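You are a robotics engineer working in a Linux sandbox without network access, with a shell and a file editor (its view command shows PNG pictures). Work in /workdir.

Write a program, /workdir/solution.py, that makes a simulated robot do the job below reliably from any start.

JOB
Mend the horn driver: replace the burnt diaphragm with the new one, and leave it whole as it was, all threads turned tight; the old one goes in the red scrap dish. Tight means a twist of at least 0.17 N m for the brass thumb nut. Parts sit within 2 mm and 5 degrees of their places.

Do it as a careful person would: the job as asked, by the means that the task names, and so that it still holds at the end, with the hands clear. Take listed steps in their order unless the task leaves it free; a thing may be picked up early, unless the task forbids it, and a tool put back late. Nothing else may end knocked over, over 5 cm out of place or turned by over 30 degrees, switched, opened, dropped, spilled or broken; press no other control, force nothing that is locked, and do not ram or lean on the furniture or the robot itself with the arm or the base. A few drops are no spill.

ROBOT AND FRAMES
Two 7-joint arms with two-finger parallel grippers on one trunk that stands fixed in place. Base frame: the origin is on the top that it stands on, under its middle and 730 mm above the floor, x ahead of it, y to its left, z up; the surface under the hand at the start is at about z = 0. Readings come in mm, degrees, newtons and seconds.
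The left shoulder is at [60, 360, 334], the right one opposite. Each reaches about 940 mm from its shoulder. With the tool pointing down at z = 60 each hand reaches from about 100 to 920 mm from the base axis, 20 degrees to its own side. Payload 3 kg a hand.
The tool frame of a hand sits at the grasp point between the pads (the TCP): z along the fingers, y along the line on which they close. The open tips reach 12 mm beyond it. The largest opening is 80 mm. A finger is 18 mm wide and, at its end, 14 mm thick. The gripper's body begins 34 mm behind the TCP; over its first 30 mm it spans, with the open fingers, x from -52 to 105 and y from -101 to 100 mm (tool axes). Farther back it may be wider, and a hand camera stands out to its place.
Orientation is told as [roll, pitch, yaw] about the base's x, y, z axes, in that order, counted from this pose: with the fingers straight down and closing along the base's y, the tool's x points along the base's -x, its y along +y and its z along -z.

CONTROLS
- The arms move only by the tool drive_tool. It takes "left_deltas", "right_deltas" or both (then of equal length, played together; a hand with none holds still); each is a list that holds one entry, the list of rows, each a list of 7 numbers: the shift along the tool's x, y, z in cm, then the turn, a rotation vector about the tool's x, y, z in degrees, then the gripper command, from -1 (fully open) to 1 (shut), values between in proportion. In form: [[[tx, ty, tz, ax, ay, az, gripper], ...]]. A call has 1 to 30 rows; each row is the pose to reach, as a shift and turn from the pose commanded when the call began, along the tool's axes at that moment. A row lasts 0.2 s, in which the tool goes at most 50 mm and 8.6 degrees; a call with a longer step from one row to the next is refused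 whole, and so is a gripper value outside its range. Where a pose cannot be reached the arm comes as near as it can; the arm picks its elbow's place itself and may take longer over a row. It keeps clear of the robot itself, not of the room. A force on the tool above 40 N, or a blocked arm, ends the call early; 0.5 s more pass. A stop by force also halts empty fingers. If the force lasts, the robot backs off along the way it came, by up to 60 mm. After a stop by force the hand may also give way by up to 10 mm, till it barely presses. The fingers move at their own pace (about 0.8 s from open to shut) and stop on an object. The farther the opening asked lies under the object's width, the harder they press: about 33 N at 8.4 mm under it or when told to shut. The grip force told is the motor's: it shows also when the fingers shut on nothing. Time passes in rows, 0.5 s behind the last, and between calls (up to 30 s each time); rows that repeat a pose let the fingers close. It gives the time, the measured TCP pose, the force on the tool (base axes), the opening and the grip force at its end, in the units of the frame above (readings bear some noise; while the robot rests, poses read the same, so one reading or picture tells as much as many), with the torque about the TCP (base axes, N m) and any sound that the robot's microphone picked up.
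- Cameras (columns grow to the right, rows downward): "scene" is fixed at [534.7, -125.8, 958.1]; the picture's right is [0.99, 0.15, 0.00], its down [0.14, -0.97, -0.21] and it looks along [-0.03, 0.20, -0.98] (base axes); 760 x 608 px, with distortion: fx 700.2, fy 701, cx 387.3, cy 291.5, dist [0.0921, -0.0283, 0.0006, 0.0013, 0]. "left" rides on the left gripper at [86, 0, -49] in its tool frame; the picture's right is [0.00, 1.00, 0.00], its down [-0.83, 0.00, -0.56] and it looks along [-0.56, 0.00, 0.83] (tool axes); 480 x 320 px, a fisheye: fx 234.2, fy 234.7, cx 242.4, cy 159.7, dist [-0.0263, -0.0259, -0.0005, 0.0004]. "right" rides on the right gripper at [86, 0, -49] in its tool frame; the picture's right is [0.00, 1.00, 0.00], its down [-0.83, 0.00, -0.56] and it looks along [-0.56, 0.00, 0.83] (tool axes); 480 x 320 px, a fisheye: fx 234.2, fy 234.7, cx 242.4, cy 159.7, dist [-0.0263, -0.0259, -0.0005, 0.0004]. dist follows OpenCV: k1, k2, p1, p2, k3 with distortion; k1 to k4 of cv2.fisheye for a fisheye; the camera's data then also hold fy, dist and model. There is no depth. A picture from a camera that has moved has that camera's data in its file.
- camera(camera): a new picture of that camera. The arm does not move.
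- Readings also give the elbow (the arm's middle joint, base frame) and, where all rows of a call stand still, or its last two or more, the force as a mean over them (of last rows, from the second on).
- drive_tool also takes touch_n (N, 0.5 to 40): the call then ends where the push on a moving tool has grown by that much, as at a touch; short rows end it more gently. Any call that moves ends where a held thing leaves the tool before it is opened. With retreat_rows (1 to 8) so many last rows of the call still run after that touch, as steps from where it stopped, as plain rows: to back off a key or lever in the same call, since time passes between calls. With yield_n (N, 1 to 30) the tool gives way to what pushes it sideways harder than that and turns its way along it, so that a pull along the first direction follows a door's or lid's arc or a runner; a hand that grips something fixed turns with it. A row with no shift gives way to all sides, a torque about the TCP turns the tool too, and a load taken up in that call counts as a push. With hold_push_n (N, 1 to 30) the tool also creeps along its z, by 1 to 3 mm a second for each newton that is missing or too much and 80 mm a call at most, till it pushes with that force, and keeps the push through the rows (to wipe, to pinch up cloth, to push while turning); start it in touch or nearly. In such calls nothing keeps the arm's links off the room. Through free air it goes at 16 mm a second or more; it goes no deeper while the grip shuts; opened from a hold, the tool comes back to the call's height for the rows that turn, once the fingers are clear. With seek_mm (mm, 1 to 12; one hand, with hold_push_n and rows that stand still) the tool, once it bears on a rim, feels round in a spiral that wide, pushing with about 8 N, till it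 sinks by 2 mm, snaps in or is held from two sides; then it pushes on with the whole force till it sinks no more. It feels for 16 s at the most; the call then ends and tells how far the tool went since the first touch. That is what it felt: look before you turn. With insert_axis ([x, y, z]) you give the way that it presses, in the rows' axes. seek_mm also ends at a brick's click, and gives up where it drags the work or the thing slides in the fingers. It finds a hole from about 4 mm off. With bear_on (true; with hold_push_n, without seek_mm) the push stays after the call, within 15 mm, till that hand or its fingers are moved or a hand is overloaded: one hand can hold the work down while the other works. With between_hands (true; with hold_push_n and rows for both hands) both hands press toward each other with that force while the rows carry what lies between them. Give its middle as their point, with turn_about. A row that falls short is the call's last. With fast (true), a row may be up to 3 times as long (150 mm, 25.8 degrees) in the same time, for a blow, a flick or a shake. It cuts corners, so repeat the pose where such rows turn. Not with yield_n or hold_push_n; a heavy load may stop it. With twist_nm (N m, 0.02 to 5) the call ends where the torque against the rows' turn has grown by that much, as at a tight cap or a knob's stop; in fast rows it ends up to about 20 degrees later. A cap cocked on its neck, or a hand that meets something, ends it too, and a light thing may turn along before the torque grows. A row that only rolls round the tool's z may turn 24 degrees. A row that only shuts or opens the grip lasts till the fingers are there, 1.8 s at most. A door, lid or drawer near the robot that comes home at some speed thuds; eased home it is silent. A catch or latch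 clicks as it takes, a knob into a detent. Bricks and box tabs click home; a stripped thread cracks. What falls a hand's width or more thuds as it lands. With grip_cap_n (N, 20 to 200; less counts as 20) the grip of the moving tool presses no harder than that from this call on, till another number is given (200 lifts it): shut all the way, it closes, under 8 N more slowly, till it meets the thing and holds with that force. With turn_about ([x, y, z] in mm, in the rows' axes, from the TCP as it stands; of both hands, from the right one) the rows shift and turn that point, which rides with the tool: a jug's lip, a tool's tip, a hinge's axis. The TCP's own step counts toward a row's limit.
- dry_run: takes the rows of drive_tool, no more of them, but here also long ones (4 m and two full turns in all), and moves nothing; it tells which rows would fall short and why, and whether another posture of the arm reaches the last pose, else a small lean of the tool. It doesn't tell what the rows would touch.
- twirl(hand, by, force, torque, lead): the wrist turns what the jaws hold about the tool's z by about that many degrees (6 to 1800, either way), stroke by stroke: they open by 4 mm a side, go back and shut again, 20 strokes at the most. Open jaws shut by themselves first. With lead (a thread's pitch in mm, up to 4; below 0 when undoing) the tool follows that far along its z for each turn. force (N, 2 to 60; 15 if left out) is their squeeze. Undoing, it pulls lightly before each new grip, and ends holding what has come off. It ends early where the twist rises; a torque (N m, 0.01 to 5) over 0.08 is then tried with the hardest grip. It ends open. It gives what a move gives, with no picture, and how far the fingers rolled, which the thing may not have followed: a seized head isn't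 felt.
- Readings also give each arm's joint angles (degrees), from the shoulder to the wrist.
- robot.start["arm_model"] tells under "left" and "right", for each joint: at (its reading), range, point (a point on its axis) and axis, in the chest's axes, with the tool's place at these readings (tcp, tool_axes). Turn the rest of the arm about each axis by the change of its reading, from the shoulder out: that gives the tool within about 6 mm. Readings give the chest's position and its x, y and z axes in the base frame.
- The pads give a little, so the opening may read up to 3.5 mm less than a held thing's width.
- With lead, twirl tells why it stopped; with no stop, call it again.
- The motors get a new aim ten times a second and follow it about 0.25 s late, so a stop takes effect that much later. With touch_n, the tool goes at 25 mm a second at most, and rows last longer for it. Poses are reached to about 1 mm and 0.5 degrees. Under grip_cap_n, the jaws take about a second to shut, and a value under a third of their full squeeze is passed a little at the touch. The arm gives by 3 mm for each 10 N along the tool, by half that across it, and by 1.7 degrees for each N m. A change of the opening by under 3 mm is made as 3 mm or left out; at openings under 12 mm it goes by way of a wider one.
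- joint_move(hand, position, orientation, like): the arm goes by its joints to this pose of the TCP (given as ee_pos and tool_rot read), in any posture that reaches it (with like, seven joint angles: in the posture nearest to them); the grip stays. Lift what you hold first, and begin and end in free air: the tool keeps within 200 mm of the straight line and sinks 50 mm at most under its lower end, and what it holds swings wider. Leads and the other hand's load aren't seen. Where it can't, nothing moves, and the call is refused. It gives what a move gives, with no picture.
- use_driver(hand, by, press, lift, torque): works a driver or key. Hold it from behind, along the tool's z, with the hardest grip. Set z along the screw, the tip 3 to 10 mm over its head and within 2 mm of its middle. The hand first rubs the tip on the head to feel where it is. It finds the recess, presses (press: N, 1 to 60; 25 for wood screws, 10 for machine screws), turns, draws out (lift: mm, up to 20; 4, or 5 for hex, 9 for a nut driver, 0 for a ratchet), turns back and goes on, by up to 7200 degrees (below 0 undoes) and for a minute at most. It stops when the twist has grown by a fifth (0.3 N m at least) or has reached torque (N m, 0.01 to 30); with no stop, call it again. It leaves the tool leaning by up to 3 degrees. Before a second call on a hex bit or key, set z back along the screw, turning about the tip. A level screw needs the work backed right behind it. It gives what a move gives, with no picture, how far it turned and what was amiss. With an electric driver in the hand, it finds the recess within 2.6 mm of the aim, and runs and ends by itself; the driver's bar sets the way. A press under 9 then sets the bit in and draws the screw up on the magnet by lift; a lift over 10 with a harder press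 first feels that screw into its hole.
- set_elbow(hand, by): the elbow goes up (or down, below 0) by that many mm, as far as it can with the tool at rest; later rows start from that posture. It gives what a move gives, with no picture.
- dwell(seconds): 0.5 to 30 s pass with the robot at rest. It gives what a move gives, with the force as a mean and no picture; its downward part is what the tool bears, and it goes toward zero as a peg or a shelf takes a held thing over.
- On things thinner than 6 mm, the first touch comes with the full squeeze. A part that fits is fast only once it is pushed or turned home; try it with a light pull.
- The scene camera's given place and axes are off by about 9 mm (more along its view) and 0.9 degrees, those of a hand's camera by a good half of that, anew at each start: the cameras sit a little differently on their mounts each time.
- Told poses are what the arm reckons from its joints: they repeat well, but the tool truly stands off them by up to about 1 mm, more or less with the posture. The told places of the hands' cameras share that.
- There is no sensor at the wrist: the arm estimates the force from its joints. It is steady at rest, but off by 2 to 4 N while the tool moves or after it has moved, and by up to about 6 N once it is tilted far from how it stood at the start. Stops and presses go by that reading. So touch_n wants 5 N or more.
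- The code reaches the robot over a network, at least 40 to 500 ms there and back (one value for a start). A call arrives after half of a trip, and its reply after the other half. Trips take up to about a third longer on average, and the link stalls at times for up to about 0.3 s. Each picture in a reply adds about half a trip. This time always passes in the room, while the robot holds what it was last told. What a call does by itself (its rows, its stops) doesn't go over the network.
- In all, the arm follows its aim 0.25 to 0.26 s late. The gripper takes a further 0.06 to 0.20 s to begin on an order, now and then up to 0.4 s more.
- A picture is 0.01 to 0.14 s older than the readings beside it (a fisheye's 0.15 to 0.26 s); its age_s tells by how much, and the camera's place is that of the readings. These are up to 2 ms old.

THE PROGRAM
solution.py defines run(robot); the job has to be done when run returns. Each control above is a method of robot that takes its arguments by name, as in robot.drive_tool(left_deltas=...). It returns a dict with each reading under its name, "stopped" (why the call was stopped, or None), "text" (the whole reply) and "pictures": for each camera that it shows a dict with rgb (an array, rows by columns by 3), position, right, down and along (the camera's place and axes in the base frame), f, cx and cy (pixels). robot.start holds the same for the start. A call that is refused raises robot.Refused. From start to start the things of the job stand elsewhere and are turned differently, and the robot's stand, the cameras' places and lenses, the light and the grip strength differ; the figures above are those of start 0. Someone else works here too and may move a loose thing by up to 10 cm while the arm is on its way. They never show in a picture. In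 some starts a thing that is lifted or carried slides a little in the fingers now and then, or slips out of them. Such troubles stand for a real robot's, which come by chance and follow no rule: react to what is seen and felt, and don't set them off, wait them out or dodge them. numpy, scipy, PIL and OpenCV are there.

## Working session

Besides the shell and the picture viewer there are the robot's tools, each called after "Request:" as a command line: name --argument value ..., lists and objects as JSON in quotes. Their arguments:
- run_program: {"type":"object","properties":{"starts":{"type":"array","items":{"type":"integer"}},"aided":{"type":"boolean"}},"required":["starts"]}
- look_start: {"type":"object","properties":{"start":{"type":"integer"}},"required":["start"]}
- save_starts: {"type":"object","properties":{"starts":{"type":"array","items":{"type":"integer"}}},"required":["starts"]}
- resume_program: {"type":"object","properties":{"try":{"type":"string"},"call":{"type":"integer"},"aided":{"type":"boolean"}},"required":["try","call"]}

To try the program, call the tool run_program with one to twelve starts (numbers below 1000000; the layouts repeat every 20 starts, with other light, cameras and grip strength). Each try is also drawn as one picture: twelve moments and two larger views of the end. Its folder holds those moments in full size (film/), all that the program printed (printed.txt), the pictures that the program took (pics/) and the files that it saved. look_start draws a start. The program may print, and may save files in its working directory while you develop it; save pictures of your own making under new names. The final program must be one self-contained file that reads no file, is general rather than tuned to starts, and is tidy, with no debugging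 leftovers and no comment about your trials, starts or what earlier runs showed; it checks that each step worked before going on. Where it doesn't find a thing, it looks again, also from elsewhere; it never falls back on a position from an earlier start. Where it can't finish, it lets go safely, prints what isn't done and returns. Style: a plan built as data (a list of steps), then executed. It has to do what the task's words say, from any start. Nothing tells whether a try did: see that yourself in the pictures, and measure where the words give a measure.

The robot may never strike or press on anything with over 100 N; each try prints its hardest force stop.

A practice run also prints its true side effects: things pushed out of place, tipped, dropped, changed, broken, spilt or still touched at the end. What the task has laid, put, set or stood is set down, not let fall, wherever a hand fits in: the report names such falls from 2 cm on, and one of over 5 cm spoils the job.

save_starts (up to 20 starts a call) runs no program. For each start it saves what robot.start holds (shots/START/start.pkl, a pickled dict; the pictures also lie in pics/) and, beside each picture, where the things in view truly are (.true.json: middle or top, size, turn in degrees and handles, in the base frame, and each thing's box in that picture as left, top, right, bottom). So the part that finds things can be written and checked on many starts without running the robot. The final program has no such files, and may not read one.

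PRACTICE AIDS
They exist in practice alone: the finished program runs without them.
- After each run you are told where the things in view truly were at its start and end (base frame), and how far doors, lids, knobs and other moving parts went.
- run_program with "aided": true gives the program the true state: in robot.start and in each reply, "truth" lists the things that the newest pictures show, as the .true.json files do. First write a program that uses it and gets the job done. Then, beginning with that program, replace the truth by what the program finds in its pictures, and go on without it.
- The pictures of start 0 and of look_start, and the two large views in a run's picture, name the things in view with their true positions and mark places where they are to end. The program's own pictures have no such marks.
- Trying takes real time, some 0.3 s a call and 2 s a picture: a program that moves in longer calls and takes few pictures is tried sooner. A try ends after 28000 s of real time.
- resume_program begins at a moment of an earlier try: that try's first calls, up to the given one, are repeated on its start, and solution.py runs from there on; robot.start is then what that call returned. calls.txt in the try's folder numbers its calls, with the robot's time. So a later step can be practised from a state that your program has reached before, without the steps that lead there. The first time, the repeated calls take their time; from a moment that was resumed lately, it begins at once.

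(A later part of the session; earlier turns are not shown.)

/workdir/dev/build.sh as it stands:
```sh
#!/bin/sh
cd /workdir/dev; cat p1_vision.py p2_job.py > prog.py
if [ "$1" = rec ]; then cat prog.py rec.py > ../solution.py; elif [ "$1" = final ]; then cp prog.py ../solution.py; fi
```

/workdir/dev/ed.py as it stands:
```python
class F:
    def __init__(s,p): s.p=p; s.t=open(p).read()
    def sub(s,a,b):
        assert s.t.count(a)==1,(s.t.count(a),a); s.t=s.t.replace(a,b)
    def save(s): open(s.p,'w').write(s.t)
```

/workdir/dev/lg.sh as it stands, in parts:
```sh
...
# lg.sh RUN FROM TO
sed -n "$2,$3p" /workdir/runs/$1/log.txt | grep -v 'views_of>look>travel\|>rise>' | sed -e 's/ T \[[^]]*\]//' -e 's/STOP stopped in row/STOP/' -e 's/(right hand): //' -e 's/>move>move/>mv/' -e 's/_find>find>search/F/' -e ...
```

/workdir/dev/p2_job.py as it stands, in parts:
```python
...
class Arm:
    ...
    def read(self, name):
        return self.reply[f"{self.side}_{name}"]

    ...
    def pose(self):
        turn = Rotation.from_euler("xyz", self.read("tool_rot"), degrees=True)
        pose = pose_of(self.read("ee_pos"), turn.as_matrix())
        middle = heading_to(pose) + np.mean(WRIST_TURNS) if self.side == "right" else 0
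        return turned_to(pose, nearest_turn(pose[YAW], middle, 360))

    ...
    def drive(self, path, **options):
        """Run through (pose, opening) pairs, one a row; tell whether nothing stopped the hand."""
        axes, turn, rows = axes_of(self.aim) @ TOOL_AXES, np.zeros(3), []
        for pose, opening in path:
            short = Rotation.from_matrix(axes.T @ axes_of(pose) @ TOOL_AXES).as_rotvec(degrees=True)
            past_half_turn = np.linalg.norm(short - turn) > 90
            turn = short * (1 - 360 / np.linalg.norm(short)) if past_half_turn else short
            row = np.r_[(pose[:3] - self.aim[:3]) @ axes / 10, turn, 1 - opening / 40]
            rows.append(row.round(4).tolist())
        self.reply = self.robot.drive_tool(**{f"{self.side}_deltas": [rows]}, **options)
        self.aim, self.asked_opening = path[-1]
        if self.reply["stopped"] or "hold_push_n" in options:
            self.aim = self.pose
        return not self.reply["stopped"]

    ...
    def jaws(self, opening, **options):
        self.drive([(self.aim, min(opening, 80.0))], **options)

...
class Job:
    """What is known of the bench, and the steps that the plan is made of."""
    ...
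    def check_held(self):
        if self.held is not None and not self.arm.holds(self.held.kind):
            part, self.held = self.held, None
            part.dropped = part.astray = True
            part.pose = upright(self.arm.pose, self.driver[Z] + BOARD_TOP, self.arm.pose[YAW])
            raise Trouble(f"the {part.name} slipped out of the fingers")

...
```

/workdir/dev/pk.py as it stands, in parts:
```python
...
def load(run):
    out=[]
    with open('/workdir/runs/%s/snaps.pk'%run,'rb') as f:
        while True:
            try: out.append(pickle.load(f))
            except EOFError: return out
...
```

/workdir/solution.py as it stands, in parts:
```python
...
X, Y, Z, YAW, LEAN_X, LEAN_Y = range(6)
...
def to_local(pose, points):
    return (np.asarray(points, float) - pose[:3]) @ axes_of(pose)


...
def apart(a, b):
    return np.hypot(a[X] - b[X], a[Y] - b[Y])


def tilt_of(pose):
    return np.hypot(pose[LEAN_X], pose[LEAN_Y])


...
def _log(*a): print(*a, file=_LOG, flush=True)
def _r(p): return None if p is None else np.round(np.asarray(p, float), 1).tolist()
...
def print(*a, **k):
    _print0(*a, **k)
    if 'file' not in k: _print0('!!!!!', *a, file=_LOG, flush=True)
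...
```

```bash
cd /workdir/dev; cat > stress.py <<'E'


# ======== development stress test: lets carried parts fall at random
_move0 = Job.move; _rng = None
def _move(self, pose, **o):
    global _rng
    if _rng is None: _rng = np.random.default_rng(int(abs(self.robot.start['pictures']['scene']['rgb'][::7, ::7].astype(int).sum())) + _SEED)
    aim = self.arm.aim; d = np.linalg.norm((pose - aim)[:3])
    if self.held is not None and 'touch_n' not in o and d > 35 and max(pose[Z], aim[Z]) < 150 and _rng.random() < _P:
        change = pose - aim
        n = int(max(d / o.get('step', 30), (abs(change[YAW]) + tilt_of(change)) / 8)) + 2
        poses = [*np.linspace(aim, pose, n)[1:], pose][:26]
        k = int(_rng.integers(len(poses)))
        if _rng.random() < 0.5: k = int(np.argmin([apart(p, self.driver) for p in poses]))
        poses = (poses + [poses[-1]] * 3)[:k + 4]
        wide = 2 * self.held.kind.radius + 10
        _log('#### DROP', self.held.name, _r(to_local(self.driver, poses[k][:3])))
        self.arm.drive([(p, self.arm.asked_opening if i < k else wide) for i, p in enumerate(poses)])
        self.arm.jaws(0)
        self.check_held()
    return _move0(self, pose, **o)
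Job.move = _move
E
python - <<'E'
from ed import F
j=F('p2_job.py')
j.sub('''        self.aim = self.pose
        if np.linalg.norm((self.aim - pose)[:3]) > 10:''','''        self.aim = self.pose
        if np.linalg.norm((self.aim - pose)[:3]) > 10:''')
j.save()
E
./build.sh rec; (echo; echo '_SEED, _P = 1, 0.10'; cat stress.py) >> ../solution.py; python -c "import ast;ast.parse(open('../solution.py').read())"; python - <<'E'
import pickle
s=pickle.load(open('/workdir/shots/0/start.pkl','rb')); print(s['pictures'].keys())
E
```

```text
dict_keys(['scene', 'right', 'left'])
```

Request:
run_program --starts '[20,21,22,23,24,25,26,27,28,29,30,31]' --aided true

```text
start 20: the program ran to its end; ended at 1070 s after 483 calls; force stops 0; side effects: none; picture: runs/018_start20/film.png
truly, at the start (base frame, mm): new diaphragm middle [563.0, 27.0, 18.0], turned -121.0 degrees; driver cover middle [417.0, 7.0, 67.0], turned 45.0 degrees; brass thumb nut middle [390.0, -21.0, 86.0], turned 45.0 degrees; brass thumb nut middle [445.0, 35.0, 86.0], turned 45.0 degrees; red scrap dish top [575.0, 158.0, 13.0], turned 45.0 degrees; horn driver leaflet middle [293.0, 289.0, 133.0], turned 41.0 degrees; red scrap dish middle [575.0, 158.0, 20.0], turned 45.0 degrees; horn driver magnet middle [417.0, 7.0, 51.0], turned 45.0 degrees; orange cloth middle [492.0, 518.0, 19.0], its own corners [[582.0, 475.0, 1.0], [563.0, 558.0, 1.0], [448.0, 513.0, 23.0], [507.0, 464.0, 1.0]], 22% lying open; driver repair board middle [421.0, 3.0, 8.0], turned 45.0 degrees
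truly, at the end (base frame, mm): new diaphragm middle [419.0, 6.0, 58.0], turned 134.0 degrees; driver cover middle [419.0, 6.0, 67.0], turned 45.0 degrees; brass thumb nut middle [391.0, -21.0, 86.0], turned -84.0 degrees; brass thumb nut middle [446.0, 33.0, 86.0], turned -111.0 degrees; burnt diaphragm middle [577.0, 158.0, 22.0], turned 44.0 degrees; red scrap dish top [577.0, 157.0, 13.0], turned 45.0 degrees; horn driver magnet middle [419.0, 6.0, 51.0], turned 45.0 degrees; driver repair board middle [422.0, 3.0, 8.0], turned 45.0 degrees; red scrap dish middle [577.0, 157.0, 20.0], turned 45.0 degrees; horn driver leaflet middle [293.0, 289.0, 133.0], turned 41.0 degrees; orange cloth middle [492.0, 518.0, 19.0], its own corners [[582.0, 475.0, 1.0], [563.0, 558.0, 1.0], [448.0, 513.0, 23.0], [507.0, 464.0, 1.0]], 22% lying open
seat felt pad: the fingers did not get hold of the felt pad
seat felt pad: the felt pad slipped out of the fingers
The horn driver is mended.

start 21: the program ran to its end; ended at 1520 s after 697 calls; force stops 1, the hardest at 40 N; side effects: none; picture: runs/018_start21/film.png
truly, at the start (base frame, mm): new diaphragm middle [605.0, -13.0, 9.0], turned 69.0 degrees; driver cover middle [417.0, 7.0, 67.0], turned 45.0 degrees; brass thumb nut middle [390.0, -21.0, 86.0], turned 45.0 degrees; brass thumb nut middle [445.0, 35.0, 86.0], turned 45.0 degrees; red scrap dish top [575.0, 158.0, 13.0], turned 45.0 degrees; red scrap dish middle [575.0, 158.0, 20.0], turned 45.0 degrees; horn driver magnet middle [417.0, 7.0, 51.0], turned 45.0 degrees; orange cloth middle [492.0, 518.0, 19.0], its own corners [[582.0, 475.0, 1.0], [563.0, 558.0, 1.0], [448.0, 513.0, 23.0], [507.0, 464.0, 1.0]], 22% lying open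; driver repair board middle [421.0, 3.0, 8.0], turned 45.0 degrees; horn driver leaflet middle [272.0, 269.0, 133.0], turned 52.0 degrees
truly, at the end (base frame, mm): new diaphragm middle [417.0, 8.0, 58.0], turned 128.0 degrees; driver cover middle [417.0, 7.0, 67.0], turned 44.0 degrees; brass thumb nut middle [389.0, -20.0, 86.0], turned -50.0 degrees; brass thumb nut middle [445.0, 35.0, 86.0], turned 132.0 degrees; burnt diaphragm middle [575.0, 159.0, 22.0], turned 45.0 degrees; red scrap dish top [575.0, 158.0, 13.0], turned 45.0 degrees; horn driver magnet middle [417.0, 7.0, 51.0], turned 45.0 degrees; driver repair board middle [421.0, 4.0, 8.0], turned 45.0 degrees; horn driver leaflet middle [276.0, 247.0, 133.0], turned 50.0 degrees; red scrap dish middle [575.0, 158.0, 20.0], turned 45.0 degrees; orange cloth middle [492.0, 518.0, 19.0], its own corners [[582.0, 475.0, 1.0], [563.0, 558.0, 1.0], [448.0, 513.0, 23.0], [507.0, 464.0, 1.0]], 22% lying open
seat felt pad: the felt pad is no longer where it was
seat felt pad: the felt pad slipped out of the fingers
seat felt pad: the felt pad slipped out of the fingers
seat cover: the cover slipped out of the fingers
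seat cover: the cover slipped out of the fingers
seat near nut: the near nut slipped out of the fingers
seat far nut: the far nut slipped out of the fingers
The horn driver is mended.

start 22: the program ran to its end; ended at 1211 s after 503 calls; force stops 0; side effects: none; picture: runs/018_start22/film.png
truly, at the start (base frame, mm): new diaphragm middle [633.0, 48.0, 14.0], turned -173.0 degrees; driver cover middle [417.0, 7.0, 67.0], turned 45.0 degrees; brass thumb nut middle [390.0, -21.0, 86.0], turned 45.0 degrees; brass thumb nut middle [445.0, 35.0, 86.0], turned 45.0 degrees; red scrap dish top [575.0, 158.0, 13.0], turned 45.0 degrees; horn driver leaflet middle [296.0, 298.0, 133.0], turned 34.0 degrees; red scrap dish middle [575.0, 158.0, 20.0], turned 45.0 degrees; orange cloth middle [492.0, 518.0, 19.0], its own corners [[582.0, 475.0, 1.0], [563.0, 558.0, 1.0], [448.0, 513.0, 23.0], [507.0, 464.0, 1.0]], 22% lying open
truly, at the end (base frame, mm): new diaphragm middle [420.0, 11.0, 58.0], turned -89.0 degrees; driver cover middle [421.0, 11.0, 67.0], turned 45.0 degrees; brass thumb nut middle [400.0, -8.0, 92.0], turned -45.0 degrees; brass thumb nut middle [405.0, -134.0, 16.0], turned -60.0 degrees; burnt diaphragm middle [579.0, 161.0, 22.0], turned 45.0 degrees; red scrap dish top [578.0, 161.0, 13.0], turned 45.0 degrees; horn driver magnet middle [420.0, 11.0, 51.0], turned 45.0 degrees; driver repair board middle [423.0, 7.0, 8.0], turned 45.0 degrees; red scrap dish middle [578.0, 161.0, 20.0], turned 45.0 degrees; horn driver leaflet middle [296.0, 298.0, 133.0], turned 34.0 degrees; orange cloth middle [492.0, 518.0, 19.0], its own corners [[582.0, 475.0, 1.0], [563.0, 558.0, 1.0], [448.0, 513.0, 23.0], [507.0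, 464.0, 1.0]], 22% lying open
seat felt pad: the felt pad is no longer where it was
seat cover: the cover slipped out of the fingers
seat near nut: the near nut slipped out of the fingers
seat near nut: the near nut was not found
seat near nut: the near nut was not found
seat near nut: the fingers met something on the way to the near nut
seat near nut: the near nut was not found
seat near nut: the fingers did not get hold of the near nut
Not done: seat near nut, tighten near nut, seat far nut, tighten far nut, inspect burnt diaphragm

start 23: the program ran to its end; ended at 835 s after 378 calls; force stops 0; side effects: none; picture: runs/018_start23/film.png
truly, at the start (base frame, mm): new diaphragm middle [582.0, 19.0, 18.0], turned 65.0 degrees; driver cover middle [417.0, 7.0, 67.0], turned 45.0 degrees; brass thumb nut middle [390.0, -21.0, 86.0], turned 45.0 degrees; brass thumb nut middle [445.0, 35.0, 86.0], turned 45.0 degrees; red scrap dish top [509.0, 145.0, 13.0], turned -145.0 degrees; orange cloth middle [491.0, 519.0, 19.0], its own corners [[582.0, 476.0, 1.0], [563.0, 558.0, 1.0], [447.0, 513.0, 23.0], [507.0, 464.0, 1.0]], 22% lying open; red scrap dish middle [509.0, 145.0, 20.0], turned -145.0 degrees; horn driver magnet middle [417.0, 7.0, 51.0], turned 45.0 degrees; driver repair board middle [421.0, 3.0, 8.0], turned 45.0 degrees; horn driver leaflet middle [247.0, 231.0, 133.0], turned 33.0 degrees
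truly, at the end (base frame, mm): new diaphragm middle [417.0, 7.0, 58.0], turned 94.0 degrees; felt pad middle [351.0, -100.0, 15.0], turned -47.0 degrees; driver cover middle [286.0, -53.0, 21.0], turned 45.0 degrees; brass thumb nut middle [370.0, -164.0, 16.0], turned -60.0 degrees; brass thumb nut middle [400.0, -138.0, 16.0], turned -64.0 degrees; burnt diaphragm middle [509.0, 144.0, 22.0], turned 35.0 degrees; red scrap dish top [509.0, 145.0, 13.0], turned -145.0 degrees; horn driver magnet middle [417.0, 7.0, 51.0], turned 45.0 degrees; driver repair board middle [421.0, 3.0, 8.0], turned 45.0 degrees; red scrap dish middle [509.0, 145.0, 20.0], turned -145.0 degrees; horn driver leaflet middle [247.0, 231.0, 133.0], turned 33.0 degrees; orange cloth middle [491.0, 519.0, 19.0], its own corners [[582.0, 476.0, 1.0], [563.0, 558.0, 1.0], [447.0, 513.0, 23.0], [507.0, 464.0, 1.0]], 22% lying open
seat felt pad: the felt pad slipped out of the fingers
seat felt pad: the felt pad slipped out of the fingers
seat felt pad: the felt pad slipped out of the fingers
seat felt pad: the felt pad slipped out of the fingers
seat felt pad: the felt pad slipped out of the fingers
seat felt pad: the felt pad slipped out of the fingers
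Not done: seat felt pad, centre felt pad, seat cover, seat near nut, tighten near nut, seat far nut, tighten far nut, inspect burnt diaphragm

start 24: the program ran to its end; ended at 1170 s after 532 calls; force stops 0; side effects: none; picture: runs/018_start24/film.png
truly, at the start (base frame, mm): new diaphragm middle [593.0, 27.0, 18.0], turned 54.0 degrees; driver cover middle [417.0, 7.0, 67.0], turned 45.0 degrees; brass thumb nut middle [390.0, -21.0, 86.0], turned 45.0 degrees; brass thumb nut middle [445.0, 35.0, 86.0], turned 45.0 degrees; red scrap dish top [575.0, 158.0, 13.0], turned 45.0 degrees; red scrap dish middle [575.0, 158.0, 20.0], turned 45.0 degrees; horn driver magnet middle [417.0, 7.0, 51.0], turned 45.0 degrees; horn driver leaflet middle [227.0, 229.0, 133.0], turned 40.0 degrees; driver repair board middle [421.0, 3.0, 8.0], turned 45.0 degrees; orange cloth middle [492.0, 518.0, 19.0], its own corners [[582.0, 475.0, 1.0], [563.0, 558.0, 1.0], [448.0, 513.0, 23.0], [507.0, 464.0, 1.0]], 22% lying open
truly, at the end (base frame, mm): new diaphragm middle [417.0, 8.0, 58.0], turned 69.0 degrees; driver cover middle [417.0, 7.0, 67.0], turned 45.0 degrees; brass thumb nut middle [389.0, 32.0, 68.0], turned 56.0 degrees; brass thumb nut middle [404.0, -138.0, 16.0], turned -70.0 degrees; burnt diaphragm middle [575.0, 157.0, 22.0], turned 45.0 degrees; red scrap dish top [575.0, 158.0, 13.0], turned 45.0 degrees; red scrap dish middle [575.0, 158.0, 20.0], turned 45.0 degrees; horn driver magnet middle [417.0, 7.0, 51.0], turned 45.0 degrees; driver repair board middle [421.0, 3.0, 8.0], turned 45.0 degrees; orange cloth middle [492.0, 518.0, 19.0], its own corners [[582.0, 475.0, 1.0], [563.0, 558.0, 1.0], [448.0, 513.0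, 23.0], [507.0, 464.0, 1.0]], 22% lying open
park near nut: the near nut slipped out of the fingers
seat near nut: the near nut slipped out of the fingers
seat near nut: the hand did not get where it was sent
seat near nut: the hand did not get where it was sent
seat near nut: the hand did not get where it was sent
seat near nut: the hand did not get where it was sent
seat near nut: the hand did not get where it was sent
Not done: seat near nut, tighten near nut, seat far nut, tighten far nut, inspect burnt diaphragm

start 25: the program ran to its end; ended at 928 s after 406 calls; force stops 0; side effects: none; picture: runs/018_start25/film.png
truly, at the start (base frame, mm): new diaphragm middle [627.0, 35.0, 10.0], turned -65.0 degrees; driver cover middle [417.0, 7.0, 67.0], turned 45.0 degrees; brass thumb nut middle [390.0, -21.0, 86.0], turned 45.0 degrees; brass thumb nut middle [445.0, 35.0, 86.0], turned 45.0 degrees; red scrap dish top [575.0, 158.0, 13.0], turned 45.0 degrees; red scrap dish middle [575.0, 158.0, 20.0], turned 45.0 degrees; orange cloth middle [491.0, 519.0, 19.0], its own corners [[582.0, 476.0, 1.0], [563.0, 558.0, 1.0], [447.0, 513.0, 23.0], [507.0, 464.0, 1.0]], 22% lying open; horn driver leaflet middle [232.0, 254.0, 133.0], turned 43.0 degrees; horn driver magnet middle [417.0, 7.0, 51.0], turned 45.0 degrees; driver repair board middle [421.0, 4.0, 8.0], turned 45.0 degrees
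truly, at the end (base frame, mm): new diaphragm middle [417.0, 7.0, 58.0], turned 29.0 degrees; driver cover middle [418.0, 7.0, 67.0], turned 45.0 degrees; brass thumb nut middle [389.0, -21.0, 86.0], turned -83.0 degrees; brass thumb nut middle [445.0, 34.0, 86.0], turned 111.0 degrees; burnt diaphragm middle [575.0, 159.0, 22.0], turned 45.0 degrees; red scrap dish top [575.0, 157.0, 13.0], turned 45.0 degrees; horn driver magnet middle [417.0, 7.0, 51.0], turned 45.0 degrees; driver repair board middle [421.0, 3.0, 8.0], turned 45.0 degrees; red scrap dish middle [575.0, 157.0, 20.0], turned 45.0 degrees; horn driver leaflet middle [232.0, 254.0, 133.0], turned 43.0 degrees; orange cloth middle [491.0, 519.0, 19.0], its own corners [[582.0, 476.0, 1.0], [563.0, 558.0, 1.0], [447.0, 513.0, 23.0], [507.0, 464.0, 1.0]], 22% lying open
park far nut: the far nut slipped out of the fingers
The horn driver is mended.

start 26: the program ran to its end; ended at 1259 s after 351 calls; force stops 0; side effects: none; picture: runs/018_start26/film.png
truly, at the start (base frame, mm): new diaphragm middle [618.0, 13.0, 9.0], turned -175.0 degrees; driver cover middle [417.0, 7.0, 67.0], turned 45.0 degrees; brass thumb nut middle [390.0, -21.0, 86.0], turned 45.0 degrees; brass thumb nut middle [445.0, 35.0, 86.0], turned 45.0 degrees; red scrap dish top [575.0, 158.0, 13.0], turned 45.0 degrees; red scrap dish middle [575.0, 158.0, 20.0], turned 45.0 degrees; horn driver magnet middle [417.0, 7.0, 51.0], turned 45.0 degrees; orange cloth middle [491.0, 519.0, 19.0], its own corners [[582.0, 476.0, 1.0], [563.0, 558.0, 1.0], [447.0, 513.0, 23.0], [507.0, 464.0, 1.0]], 22% lying open; horn driver leaflet middle [201.0, 219.0, 133.0], turned 45.0 degrees; driver repair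 board middle [421.0, 4.0, 8.0], turned 45.0 degrees
truly, at the end (base frame, mm): new diaphragm middle [618.0, 13.0, 9.0], turned -175.0 degrees; felt pad middle [417.0, 7.0, 69.0], turned 45.0 degrees; driver cover middle [389.0, -29.0, 71.0], turned 139.0 degrees; brass thumb nut middle [370.0, -164.0, 16.0], turned 106.0 degrees; brass thumb nut middle [403.0, -138.0, 16.0], turned -69.0 degrees; burnt diaphragm middle [417.0, 7.0, 58.0], turned 45.0 degrees; red scrap dish top [575.0, 158.0, 13.0], turned 45.0 degrees; red scrap dish middle [575.0, 158.0, 20.0], turned 45.0 degrees; horn driver magnet middle [417.0, 7.0, 51.0], turned 45.0 degrees; driver repair board middle [421.0, 4.0, 8.0], turned 45.0 degrees; orange cloth middle [491.0, 519.0, 19.0], its own corners [[582.0, 476.0, 1.0], [563.0, 558.0, 1.0], [447.0, 513.0, 23.0], [507.0, 464.0, 1.0]], 22% lying open; horn driver leaflet middle [201.0, 219.0, 133.0], turned 45.0 degrees
park near nut: the near nut slipped out of the fingers
park cover: the cover slipped out of the fingers
park cover: the cover was not found
park cover: the cover was not found
park cover: the cover was not found
park cover: the cover was not found
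park cover: the cover was not found
Not done: park cover, park felt pad, scrap burnt diaphragm, seat new diaphragm, seat felt pad, centre felt pad, seat cover, seat near nut, tighten near nut, seat far nut, tighten far nut, inspect burnt diaphragm

start 27: the program ran to its end; ended at 1043 s after 463 calls; force stops 0; side effects: none; picture: runs/018_start27/film.png
truly, at the start (base frame, mm): new diaphragm middle [598.0, -10.0, 9.0], turned -20.0 degrees; driver cover middle [417.0, 7.0, 67.0], turned 45.0 degrees; brass thumb nut middle [390.0, -21.0, 86.0], turned 45.0 degrees; brass thumb nut middle [445.0, 35.0, 86.0], turned 45.0 degrees; red scrap dish top [575.0, 158.0, 13.0], turned 45.0 degrees; red scrap dish middle [575.0, 158.0, 20.0], turned 45.0 degrees; orange cloth middle [492.0, 518.0, 19.0], its own corners [[582.0, 475.0, 1.0], [563.0, 558.0, 1.0], [448.0, 513.0, 23.0], [507.0, 464.0, 1.0]], 22% lying open; horn driver leaflet middle [272.0, 261.0, 133.0], turned 58.0 degrees; horn driver magnet middle [417.0, 7.0, 51.0], turned 45.0 degrees
truly, at the end (base frame, mm): new diaphragm middle [417.0, 6.0, 58.0], turned -94.0 degrees; driver cover middle [418.0, 6.0, 67.0], turned 45.0 degrees; brass thumb nut middle [389.0, -21.0, 86.0], turned -80.0 degrees; brass thumb nut middle [445.0, 34.0, 86.0], turned -85.0 degrees; burnt diaphragm middle [575.0, 156.0, 22.0], turned 45.0 degrees; red scrap dish top [575.0, 157.0, 13.0], turned 45.0 degrees; horn driver magnet middle [417.0, 6.0, 51.0], turned 45.0 degrees; driver repair board middle [420.0, 3.0, 8.0], turned 45.0 degrees; red scrap dish middle [575.0, 157.0, 20.0], turned 45.0 degrees; horn driver leaflet middle [272.0, 261.0, 133.0], turned 58.0 degrees; orange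 cloth middle [492.0, 518.0, 19.0], its own corners [[582.0, 475.0, 1.0], [563.0, 558.0, 1.0], [448.0, 513.0, 23.0], [507.0, 464.0, 1.0]], 22% lying open
park felt pad: the felt pad slipped out of the fingers
seat new diaphragm: the new diaphragm slipped out of the fingers
The horn driver is mended.

start 28: the program ran to its end; ended at 1254 s after 551 calls; force stops 0; side effects: none; picture: runs/018_start28/film.png
truly, at the start (base frame, mm): new diaphragm middle [619.0, -1.0, 9.0], turned 14.0 degrees; driver cover middle [417.0, 7.0, 67.0], turned 45.0 degrees; brass thumb nut middle [390.0, -21.0, 86.0], turned 45.0 degrees; brass thumb nut middle [445.0, 35.0, 86.0], turned 45.0 degrees; red scrap dish top [530.0, 158.0, 13.0], turned 1.0 degrees; horn driver leaflet middle [264.0, 284.0, 133.0], turned 53.0 degrees; red scrap dish middle [530.0, 158.0, 20.0], turned 1.0 degrees; orange cloth middle [492.0, 518.0, 19.0], its own corners [[582.0, 475.0, 1.0], [563.0, 558.0, 1.0], [448.0, 513.0, 23.0], [507.0, 464.0, 1.0]], 22% lying open; horn driver magnet middle [417.0, 7.0, 51.0], turned 45.0 degrees; driver repair board middle [421.0, 3.0, 8.0], turned 45.0 degrees
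truly, at the end (base frame, mm): new diaphragm middle [418.0, 6.0, 58.0], turned 74.0 degrees; driver cover middle [419.0, 7.0, 67.0], turned 45.0 degrees; brass thumb nut middle [390.0, -21.0, 86.0], turned -79.0 degrees; brass thumb nut middle [446.0, 34.0, 86.0], turned -119.0 degrees; burnt diaphragm middle [531.0, 159.0, 22.0], turned 0.0 degrees; red scrap dish top [531.0, 158.0, 13.0], turned 1.0 degrees; horn driver magnet middle [418.0, 7.0, 51.0], turned 44.0 degrees; driver repair board middle [422.0, 3.0, 8.0], turned 45.0 degrees; red scrap dish middle [531.0, 158.0, 20.0], turned 1.0 degrees; horn driver leaflet middle [264.0, 284.0, 133.0], turned 53.0 degrees; orange cloth middle [492.0, 518.0, 19.0], its own corners [[582.0, 475.0, 1.0], [563.0, 558.0, 1.0], [448.0, 513.0, 23.0], [507.0, 464.0, 1.0]], 22% lying open
seat felt pad: the felt pad slipped out of the fingers
seat felt pad: the felt pad slipped out of the fingers
seat felt pad: the felt pad slipped out of the fingers
seat far nut: the far nut slipped out of the fingers
seat far nut: the far nut slipped out of the fingers
The horn driver is mended.

start 29: the program ran to its end; ended at 1133 s after 478 calls; force stops 0; side effects: none; picture: runs/018_start29/film.png
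truly, at the start (base frame, mm): new diaphragm middle [566.0, 33.0, 18.0], turned 4.0 degrees; driver cover middle [417.0, 7.0, 67.0], turned 45.0 degrees; brass thumb nut middle [390.0, -21.0, 86.0], turned 45.0 degrees; brass thumb nut middle [445.0, 35.0, 86.0], turned 45.0 degrees; red scrap dish top [575.0, 158.0, 13.0], turned 45.0 degrees; red scrap dish middle [575.0, 158.0, 20.0], turned 45.0 degrees; horn driver leaflet middle [260.0, 276.0, 133.0], turned 46.0 degrees; orange cloth middle [492.0, 518.0, 19.0], its own corners [[582.0, 475.0, 1.0], [563.0, 558.0, 1.0], [448.0, 513.0, 23.0], [507.0, 464.0, 1.0]], 22% lying open; horn driver magnet middle [417.0, 7.0, 51.0], turned 45.0 degrees; driver repair board middle [421.0, 3.0, 8.0], turned 45.0 degrees
truly, at the end (base frame, mm): new diaphragm middle [414.0, 7.0, 58.0], turned -101.0 degrees; driver cover middle [415.0, 7.0, 67.0], turned 44.0 degrees; brass thumb nut middle [387.0, -21.0, 86.0], turned -14.0 degrees; brass thumb nut middle [442.0, 34.0, 86.0], turned -80.0 degrees; burnt diaphragm middle [574.0, 157.0, 22.0], turned 45.0 degrees; red scrap dish top [572.0, 157.0, 13.0], turned 45.0 degrees; horn driver magnet middle [414.0, 7.0, 51.0], turned 45.0 degrees; driver repair board middle [418.0, 3.0, 8.0], turned 45.0 degrees; red scrap dish middle [572.0, 157.0, 20.0], turned 45.0 degrees; horn driver leaflet middle [260.0, 276.0, 133.0], turned 46.0 degrees; orange cloth middle [492.0, 518.0, 19.0], its own corners [[582.0, 475.0, 1.0], [563.0, 558.0, 1.0], [448.0, 513.0, 23.0], [507.0, 464.0, 1.0]], 22% lying open
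seat near nut: the near nut slipped out of the fingers
seat near nut: the near nut slipped out of the fingers
The horn driver is mended.

start 30: the program ran to its end; ended at 576 s after 250 calls; force stops 0; side effects: none; picture: runs/018_start30/film.png
truly, at the start (base frame, mm): new diaphragm middle [617.0, 47.0, 18.0], turned -121.0 degrees; driver cover middle [417.0, 7.0, 67.0], turned 45.0 degrees; brass thumb nut middle [390.0, -21.0, 86.0], turned 45.0 degrees; brass thumb nut middle [445.0, 35.0, 86.0], turned 45.0 degrees; red scrap dish top [543.0, 157.0, 13.0], turned 113.0 degrees; red scrap dish middle [543.0, 157.0, 20.0], turned 113.0 degrees; horn driver leaflet middle [187.0, 195.0, 133.0], turned 44.0 degrees; horn driver magnet middle [417.0, 7.0, 51.0], turned 45.0 degrees; orange cloth middle [491.0, 519.0, 19.0], its own corners [[582.0, 476.0, 1.0], [563.0, 558.0, 1.0], [447.0, 513.0, 23.0], [507.0, 464.0, 1.0]], 22% lying open; driver repair board middle [421.0, 4.0, 8.0], turned 45.0 degrees
truly, at the end (base frame, mm): new diaphragm middle [415.0, 7.0, 58.0], turned -121.0 degrees; felt pad middle [350.0, -74.0, 15.0], turned 85.0 degrees; driver cover middle [272.0, -49.0, 21.0], turned 43.0 degrees; brass thumb nut middle [368.0, -165.0, 16.0], turned -68.0 degrees; brass thumb nut middle [400.0, -138.0, 16.0], turned -81.0 degrees; burnt diaphragm middle [542.0, 157.0, 22.0], turned 113.0 degrees; red scrap dish top [542.0, 157.0, 13.0], turned 113.0 degrees; horn driver magnet middle [415.0, 7.0, 51.0], turned 45.0 degrees; driver repair board middle [419.0, 3.0, 8.0], turned 45.0 degrees; horn driver leaflet middle [187.0, 195.0, 133.0], turned 44.0 degrees; red scrap dish middle [542.0, 157.0, 20.0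], turned 113.0 degrees; orange cloth middle [491.0, 519.0, 19.0], its own corners [[582.0, 476.0, 1.0], [563.0, 558.0, 1.0], [447.0, 513.0, 23.0], [507.0, 464.0, 1.0]], 22% lying open; yellow band t-shirt middle [-84.0, -148.0, 35.0], its own corners (two of the hem, then the upper outer ends) [[-24.0, -94.0, 2.0], [-65.0, -160.0, 1.0], [-165.0, -90.0, 1.0], [10.0, -157.0, 3.0]], the middle of its top edge [-186.0, -175.0, 2.0], 17% lying open
seat felt pad: the felt pad slipped out of the fingers
seat felt pad: the right hand did not get where it was sent
seat felt pad: the right hand did not get where it was sent
seat felt pad: the right hand did not get where it was sent
seat felt pad: the right hand did not get where it was sent
seat felt pad: the right hand did not get where it was sent
Not done: seat felt pad, centre felt pad, seat cover, seat near nut, tighten near nut, seat far nut, tighten far nut, inspect burnt diaphragm

start 31: the program ran to its end; ended at 699 s after 307 calls; force stops 0; side effects: none; picture: runs/018_start31/film.png
truly, at the start (base frame, mm): new diaphragm middle [561.0, 16.0, 18.0], turned 18.0 degrees; driver cover middle [417.0, 7.0, 67.0], turned 45.0 degrees; brass thumb nut middle [390.0, -21.0, 86.0], turned 45.0 degrees; brass thumb nut middle [445.0, 35.0, 86.0], turned 45.0 degrees; red scrap dish top [575.0, 158.0, 13.0], turned 45.0 degrees; horn driver leaflet middle [280.0, 283.0, 133.0], turned 54.0 degrees; red scrap dish middle [575.0, 158.0, 20.0], turned 45.0 degrees; horn driver magnet middle [417.0, 7.0, 51.0], turned 45.0 degrees; orange cloth middle [491.0, 519.0, 19.0], its own corners [[582.0, 476.0, 1.0], [563.0, 558.0, 1.0], [447.0, 513.0, 23.0], [507.0, 464.0, 1.0]], 22% lying open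; driver repair board middle [421.0, 4.0, 8.0], turned 45.0 degrees
truly, at the end (base frame, mm): new diaphragm middle [417.0, 7.0, 58.0], turned -87.0 degrees; felt pad middle [366.0, -49.0, 17.0], turned 132.0 degrees; driver cover middle [234.0, -120.0, 21.0], turned 44.0 degrees; brass thumb nut middle [371.0, -165.0, 16.0], turned 1.0 degrees; brass thumb nut middle [401.0, -138.0, 16.0], turned -63.0 degrees; burnt diaphragm middle [576.0, 159.0, 22.0], turned 47.0 degrees; red scrap dish top [575.0, 158.0, 13.0], turned 45.0 degrees; horn driver magnet middle [417.0, 8.0, 51.0], turned 45.0 degrees; driver repair board middle [421.0, 4.0, 8.0], turned 45.0 degrees; red scrap dish middle [575.0, 158.0, 20.0], turned 45.0 degrees; horn driver leaflet middle [280.0, 283.0, 133.0], turned 54.0 degrees; orange cloth middle [491.0, 519.0, 19.0], its own corners [[582.0, 476.0, 1.0], [563.0, 558.0, 1.0], [447.0, 513.0, 23.0], [507.0, 464.0, 1.0]], 22% lying open
park near nut: the near nut slipped out of the fingers
park near nut: the near nut slipped out of the fingers
park felt pad: the felt pad slipped out of the fingers
seat felt pad: the felt pad slipped out of the fingers
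seat felt pad: the fingers met something on the way to the felt pad
seat felt pad: the fingers met something on the way to the felt pad
seat felt pad: the fingers met something on the way to the felt pad
seat felt pad: the hand did not get where it was sent
seat felt pad: the fingers met something on the way to the felt pad
Not done: seat felt pad, centre felt pad, seat cover, seat near nut, tighten near nut, seat far nut, tighten far nut, inspect burnt diaphragm
```

```bash
cd /workdir/dev; for n in 20 21 22 23 24 25 26 27 28 29 30 31; do echo "--- $n: drops $(grep -c '#### DROP' ../runs/018_start$n/log.txt) slips $(grep -c 'slipped' ../runs/018_start$n/log.txt)"; grep -A14 '#### DROP\|held thing left' ../runs/018_start$n/log.txt | grep '#### DROP\|FOUND' | sed -e 's/ s=/ /' -e 's/err \[[^]]*\]//' | cut -c1-170; done
```

```text
--- 20: drops 1 slips 1
#### DROP felt pad [-174.9, -37.3, 47.0]
    FOUND 0.98 c=1.00 felt pad  [320.4, -145.2, 9.7, 30.4, 0.0, 0.0] |  true [321.0, -145.0, 15.0] yaw 44.0 tilt 0
    FOUND 0.80 c=1.00 felt pad  [417.7, 6.1, 63.7, 45.5, 0.0, 0.0] |  true [418.0, 7.0, 69.0] yaw 88.0 tilt 0
--- 21: drops 2 slips 6
    FOUND 0.84 c=1.00 felt pad  [417.8, 23.0, 65.8, 80.2, 0.0, 0.0] |  true [417.0, 23.0, 72.0] yaw -168.0 tilt 0
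    FOUND 1.00 c=1.00 felt pad  [351.5, -98.9, 9.6, 44.6, 0.0, 0.0] |  true [351.0, -99.0, 15.0] yaw -168.0 tilt 0
    FOUND 0.98 c=1.00 cover  [285.1, -52.6, 9.6, 44.4, 0.0, 0.0] |  true [285.0, -53.0, 21.0] yaw 44.0 tilt 0
    FOUND 0.98 c=1.00 cover  [285.3, -52.1, 9.6, 45.0, 0.0, 0.0] |  true [285.0, -52.0, 21.0] yaw 45.0 tilt 0
#### DROP near nut [-153.6, -89.0, 60.5]
    FOUND 0.96 c=1.00 near nut  [370.6, -164.3, 9.6, 44.6, 0.0, 0.0] |  true [370.0, -165.0, 16.0] yaw -70.0 tilt 0
#### DROP far nut [-113.2, -93.0, 104.9]
    FOUND 0.84 c=1.00 far nut UPTURNED [427.4, -112.7, 6.6, 44.7, 0.0, 0.0] |  true [427.0, -113.0, 16.0] yaw -30.0 tilt 180
--- 22: drops 2 slips 2
    FOUND 0.82 c=1.00 felt pad  [418.6, 8.4, 63.4, 44.6, 0.0, 0.0] |  true [418.0, 9.0, 69.0] yaw 79.0 tilt 0
#### DROP cover [-135.2, 49.6, 49.2]
    FOUND 0.98 c=1.00 cover  [287.5, -51.2, 9.4, 44.6, 0.0, 0.0] |  true [287.0, -52.0, 21.0] yaw 45.0 tilt 0
#### DROP near nut [-38.7, 0.0, 134.6]
--- 23: drops 3 slips 6
#### DROP felt pad [-123.2, -31.7, 135.0]
    FOUND 0.98 c=1.00 felt pad  [353.4, -101.4, 9.0, 44.7, 0.0, 0.0] |  true [353.0, -101.0, 15.0] yaw 46.0 tilt 0
    FOUND 0.98 c=1.00 felt pad  [351.2, -99.9, 9.0, 44.5, 0.0, 0.0] |  true [351.0, -99.0, 15.0] yaw 12.0 tilt 0
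    FOUND 0.94 c=1.00 felt pad  [351.3, -100.3, 9.0, 44.7, 0.0, 0.0] |  true [351.0, -100.0, 15.0] yaw -7.0 tilt 0
#### DROP felt pad [-122.2, -30.9, 76.4]
    FOUND 0.98 c=1.00 felt pad  [352.2, -101.2, 9.0, 44.5, 0.0, 0.0] |  true [352.0, -101.0, 15.0] yaw -33.0 tilt 0
    FOUND 0.96 c=1.00 felt pad  [356.2, -88.3, 9.0, 66.4, 0.0, 0.0] |  true [356.0, -88.0, 15.0] yaw -46.0 tilt 0
#### DROP felt pad [-122.1, -30.5, 47.1]
--- 24: drops 1 slips 2
    FOUND 0.92 c=1.00 near nut  [370.1, -164.9, 9.0, 44.9, 0.0, 0.0] |  true [370.0, -165.0, 16.0] yaw -97.0 tilt 0
#### DROP near nut [-0.9, 17.9, 135.0]
--- 25: drops 0 slips 1
    FOUND 0.98 c=0.99 far nut  [444.3, 34.6, 85.5, 45.1, 0.0, 0.0] |  true [444.0, 34.0, 92.0] yaw 119.0 tilt 0
--- 26: drops 2 slips 2
#### DROP near nut [-42.5, -3.5, 134.9]
    FOUND 0.94 c=0.95 near nut  [390.5, -19.9, 85.1, 45.0, 0.0, 0.0] |  true [390.0, -20.0, 92.0] yaw 106.0 tilt 0
#### DROP cover [-52.7, 25.0, 134.9]
--- 27: drops 2 slips 2
#### DROP felt pad [-91.3, -30.0, 134.4]
    FOUND 0.98 c=1.00 felt pad  [369.7, -85.5, 9.6, 44.7, 0.0, 0.0] |  true [370.0, -85.0, 15.0] yaw 44.0 tilt 0
#### DROP new diaphragm [117.2, -140.4, 120.9]
    FOUND 0.86 c=0.94 new diaphragm  [577.2, -33.2, 0.6, -30.0, 0.0, 0.0] |  true [577.0, -33.0, 9.0] yaw -20.0 tilt 0
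--- 28: drops 5 slips 5
#### DROP felt pad [-35.2, 15.4, 134.6]
    FOUND 0.76 c=0.95 felt pad  [350.0, 53.0, 9.4, 164.8, 0.0, 0.0] |  true [350.0, 53.0, 15.0] yaw -144.0 tilt 0
#### DROP felt pad [-15.5, 81.4, 47.1]
    FOUND 1.00 c=1.00 felt pad  [349.6, 52.7, 9.4, -29.8, 0.0, 0.0] |  true [349.0, 53.0, 15.0] yaw -145.0 tilt 0
#### DROP felt pad [18.7, 6.5, 134.6]
    FOUND 0.68 c=1.00 felt pad  [424.8, 24.8, 66.5, 52.6, 0.0, 0.0] |  true [424.0, 26.0, 72.0] yaw -47.0 tilt 0
#### DROP far nut [-125.8, -33.1, 45.8]
    FOUND 0.92 c=1.00 far nut  [352.9, -105.5, 9.4, 44.6, 0.0, 0.0] |  true [352.0, -105.0, 16.0] yaw -65.0 tilt 0
#### DROP far nut [-93.4, -77.3, 134.6]
    FOUND 0.92 c=1.00 far nut  [406.3, -114.9, 9.4, 44.9, 0.0, 0.0] |  true [406.0, -115.0, 16.0] yaw -86.0 tilt 0
--- 29: drops 2 slips 2
#### DROP near nut [18.7, 6.5, 133.6]
    FOUND 0.96 c=1.00 near nut  [422.6, 23.9, 80.4, 52.1, 0.0, 0.0] |  true [422.0, 24.0, 86.0] yaw -24.0 tilt 0
#### DROP near nut [-6.4, -7.7, 133.6]
--- 30: drops 1 slips 1
#### DROP felt pad [-88.7, -11.8, 134.6]
    FOUND 0.96 c=1.00 felt pad  [359.3, -64.1, 9.4, 104.9, 0.0, 0.0] |  true [360.0, -64.0, 15.0] yaw 81.0 tilt 0
--- 31: drops 4 slips 4
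#### DROP near nut [-85.6, -47.6, 134.2]
    FOUND 1.00 c=1.00 near nut  [390.4, -86.4, 9.8, 107.1, 0.0, 0.0] |  true [390.0, -86.0, 16.0] yaw 20.0 tilt 0
#### DROP near nut [-89.6, -51.0, 134.2]
    FOUND 0.96 c=1.00 near nut  [390.8, -91.2, 9.8, 70.1, 0.0, 0.0] |  true [391.0, -91.0, 16.0] yaw 16.0 tilt 0
#### DROP felt pad [-0.4, -0.3, 104.4]
    FOUND 0.76 c=1.00 felt pad  [417.8, 4.9, 63.8, 45.3, 0.0, 0.0] |  true [417.0, 6.0, 69.0] yaw 45.0 tilt 0
#### DROP felt pad [-83.2, -9.8, 134.2]
    FOUND 0.92 c=1.00 felt pad  [367.0, -48.5, 10.7, 112.7, 7.7, -5.2] |  true [366.0, -49.0, 17.0] yaw 132.0 tilt 8
```

```bash
cd /workdir/dev; n=$(grep -n 'seat felt pad real' ../runs/018_start23/log.txt | cut -d: -f1); sed -n "$n,\$p" ../runs/018_start23/log.txt | grep '####\|!!!!\|STOP\|FOUND\|HOLD\|take>jaws' | sed -e 's/ T \[[^]]*\]//' -e 's/seat>take_squarely>//' -e 's/; the commanded pose.*//' | cut -c1-200 | head -70
```

```text
    FOUND s=1.00 c=1.00 felt pad  [351.5, -101.9, 9.0, 44.8, 0.0, 0.0] | err [0.5, -0.9, 0.0] true [351.0, -101.0, 15.0] yaw 45.0 tilt 0
203 t 480.5 take>jaws 1 {'grip_cap_n': 21.0} [351.3, -102.0, 24.4] [0.0, 0.0, 44.7] F [-1.6, -1.6, -0.3] op 29.5 18.2 j [154, -29, 7, 18]  
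#### DROP felt pad [-123.2, -31.7, 135.0]
!!!!! seat felt pad: the felt pad slipped out of the fingers
    FOUND s=0.98 c=1.00 felt pad  [353.4, -101.4, 9.0, 44.7, 0.0, 0.0] | err [0.4, -0.4, 0.0] true [353.0, -101.0, 15.0] yaw 46.0 tilt 0
219 t 513.0 take>jaws 1 {'grip_cap_n': 21.0} [352.4, -101.8, 25.1] [0.0, 0.1, 74.7] F [-1.6, -0.8, 1.0] op 34.2 9.1 j [154, -28, 8, -12]  
225 t 523.3 lay_aside>set_down>travel>_move>move>move 20 {'touch_n': 10} [350.0, -100.0, 72.0] [-0.2, 0.3, 44.5] F [-1.3, -1.6, 0.9] op 17.6 0.0 j [157, -18, 15, 10] STOP stopped in row 13 (right hand
!!!!! seat felt pad: the felt pad slipped out of the fingers
    FOUND s=0.98 c=1.00 felt pad  [351.2, -99.9, 9.0, 44.5, 0.0, 0.0] | err [0.2, -0.9, 0.0] true [351.0, -99.0, 15.0] yaw 12.0 tilt 0
237 t 548.1 take>jaws 1 {'grip_cap_n': 21.0} [350.8, -100.0, 26.5] [0.2, 19.7, 59.8] F [-0.7, -0.2, 1.8] op 33.5 10.6 j [142, -24, 38, 3]  
244 t 565.8 lay_aside>set_down>_move>move>move 20 {'touch_n': 6} [350.6, -99.6, 26.3] [0.1, 19.4, 44.8] F [-1.6, 0.0, 0.5] op 28.4 20.6 j [142, -17, 37, 10] STOP stopped in row 20 (right hand): the fo
    FOUND s=0.98 c=1.00 felt pad  [351.5, -100.1, 9.0, 44.7, 0.0, 0.0] | err [0.5, -1.1, 0.0] true [351.0, -99.0, 15.0] yaw -3.0 tilt 0
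260 t 597.3 take>jaws 1 {'grip_cap_n': 21.0} [351.6, -99.3, 24.7] [0.0, 0.3, 44.8] F [-0.6, -0.8, 0.8] op 28.8 20.6 j [153, -31, 8, 20]  
262 t 600.4 take>rise>_move>move>move 8  [351.7, -99.9, 93.1] [0.0, 0.5, 44.7] F [-2.4, -1.6, 1.0] op 12.2 0.1 j [157, -10, 18, 4] STOP stopped in row 5 (right hand): the held thing left the tool
!!!!! seat felt pad: the felt pad slipped out of the fingers
    FOUND s=0.94 c=1.00 felt pad  [351.3, -100.3, 9.0, 44.7, 0.0, 0.0] | err [0.3, -0.3, 0.0] true [351.0, -100.0, 15.0] yaw -7.0 tilt 0
276 t 627.5 take>jaws 1 {'grip_cap_n': 21.0} [351.5, -101.2, 24.7] [0.2, 0.0, 74.6] F [-1.0, -0.8, -0.1] op 29.2 17.1 j [154, -28, 8, -12]  
283 t 644.2 lay_aside>set_down>_move>move>move 20 {'touch_n': 6} [350.1, -100.8, 24.8] [0.1, 0.1, 45.0] F [-0.6, -2.0, -0.7] op 28.4 20.2 j [154, -30, 8, 19] STOP stopped in row 20 (right hand): the f
    FOUND s=0.92 c=1.00 felt pad  [351.7, -100.6, 9.0, 44.7, 0.0, 0.0] | err [0.7, -0.6, 0.0] true [351.0, -100.0, 15.0] yaw -36.0 tilt 0
298 t 674.3 take>jaws 1 {'grip_cap_n': 21.0} [351.8, -100.4, 24.6] [-0.1, -0.1, 44.6] F [-0.8, 0.1, -1.6] op 28.8 21.3 j [154, -29, 7, 19]  
#### DROP felt pad [-122.2, -30.9, 76.4]
!!!!! seat felt pad: the felt pad slipped out of the fingers
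    FOUND s=0.98 c=1.00 felt pad  [352.2, -101.2, 9.0, 44.5, 0.0, 0.0] | err [0.2, -0.2, 0.0] true [352.0, -101.0, 15.0] yaw -33.0 tilt 0
315 t 707.5 take>jaws 1 {'grip_cap_n': 21.0} [352.3, -101.9, 24.7] [0.1, 0.2, 74.7] F [-1.3, -2.2, 1.0] op 28.8 21.5 j [154, -23, 7, -16]  
322 t 724.2 lay_aside>set_down>_move>move>move 20 {'touch_n': 6} [350.6, -100.3, 24.7] [0.0, 0.3, 44.5] F [-1.2, -0.4, 1.5] op 28.4 20.9 j [154, -28, 8, 18] STOP stopped in row 20 (right hand): the fo
    FOUND s=0.94 c=1.00 felt pad  [351.8, -100.0, 9.0, 44.7, 0.0, 0.0] | err [-0.2, 0.0, 0.0] true [352.0, -100.0, 15.0] yaw -62.0 tilt 0
336 t 752.0 take>jaws 1 {'grip_cap_n': 21.0} [351.3, -100.0, 25.0] [0.0, -0.2, 44.9] F [-1.5, -1.9, 2.1] op 29.5 17.9 j [154, -24, 7, 15]  
339 t 757.6 seat>find_driver>search>views_of>look>travel>_move>move>move 17  [357.9, -78.8, 135.0] [-0.2, 0.1, 66.4] F [-1.1, 0.3, 0.6] op 1.1 0.1 j [155, 0, 26, -23] STOP stopped in row 3 (right hand
!!!!! seat felt pad: the felt pad slipped out of the fingers
    FOUND s=0.96 c=1.00 felt pad  [356.2, -88.3, 9.0, 66.4, 0.0, 0.0] | err [0.2, -0.3, 0.0] true [356.0, -88.0, 15.0] yaw -46.0 tilt 0
352 t 781.8 take>jaws 1 {'grip_cap_n': 21.0} [355.9, -88.6, 24.8] [0.1, -0.2, 44.7] F [-2.1, -1.7, -0.3] op 30.2 17.6 j [153, -20, 8, 13]  
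359 t 797.9 lay_aside>set_down>_move>move>move 20 {'touch_n': 6} [350.8, -100.2, 24.9] [0.1, -0.2, 44.7] F [-1.4, -0.9, 0.6] op 28.4 20.9 j [154, -21, 6, 13] STOP stopped in row 20 (right hand): the f
    FOUND s=0.94 c=1.00 felt pad  [351.7, -100.0, 9.0, 44.7, 0.0, 0.0] | err [0.7, -0.0, 0.0] true [351.0, -100.0, 15.0] yaw -46.0 tilt 0
373 t 826.3 take>jaws 1 {'grip_cap_n': 21.0} [351.4, -100.2, 24.7] [0.1, -0.1, 44.8] F [-0.6, -0.8, 0.8] op 29.9 18.5 j [155, -18, 6, 10]  
#### DROP felt pad [-122.1, -30.5, 47.1]
!!!!! seat felt pad: the felt pad slipped out of the fingers
!!!!! Not done: seat felt pad, centre felt pad, seat cover, seat near nut, tighten near nut, seat far nut, tighten far nut, inspect burnt diaphragm
```

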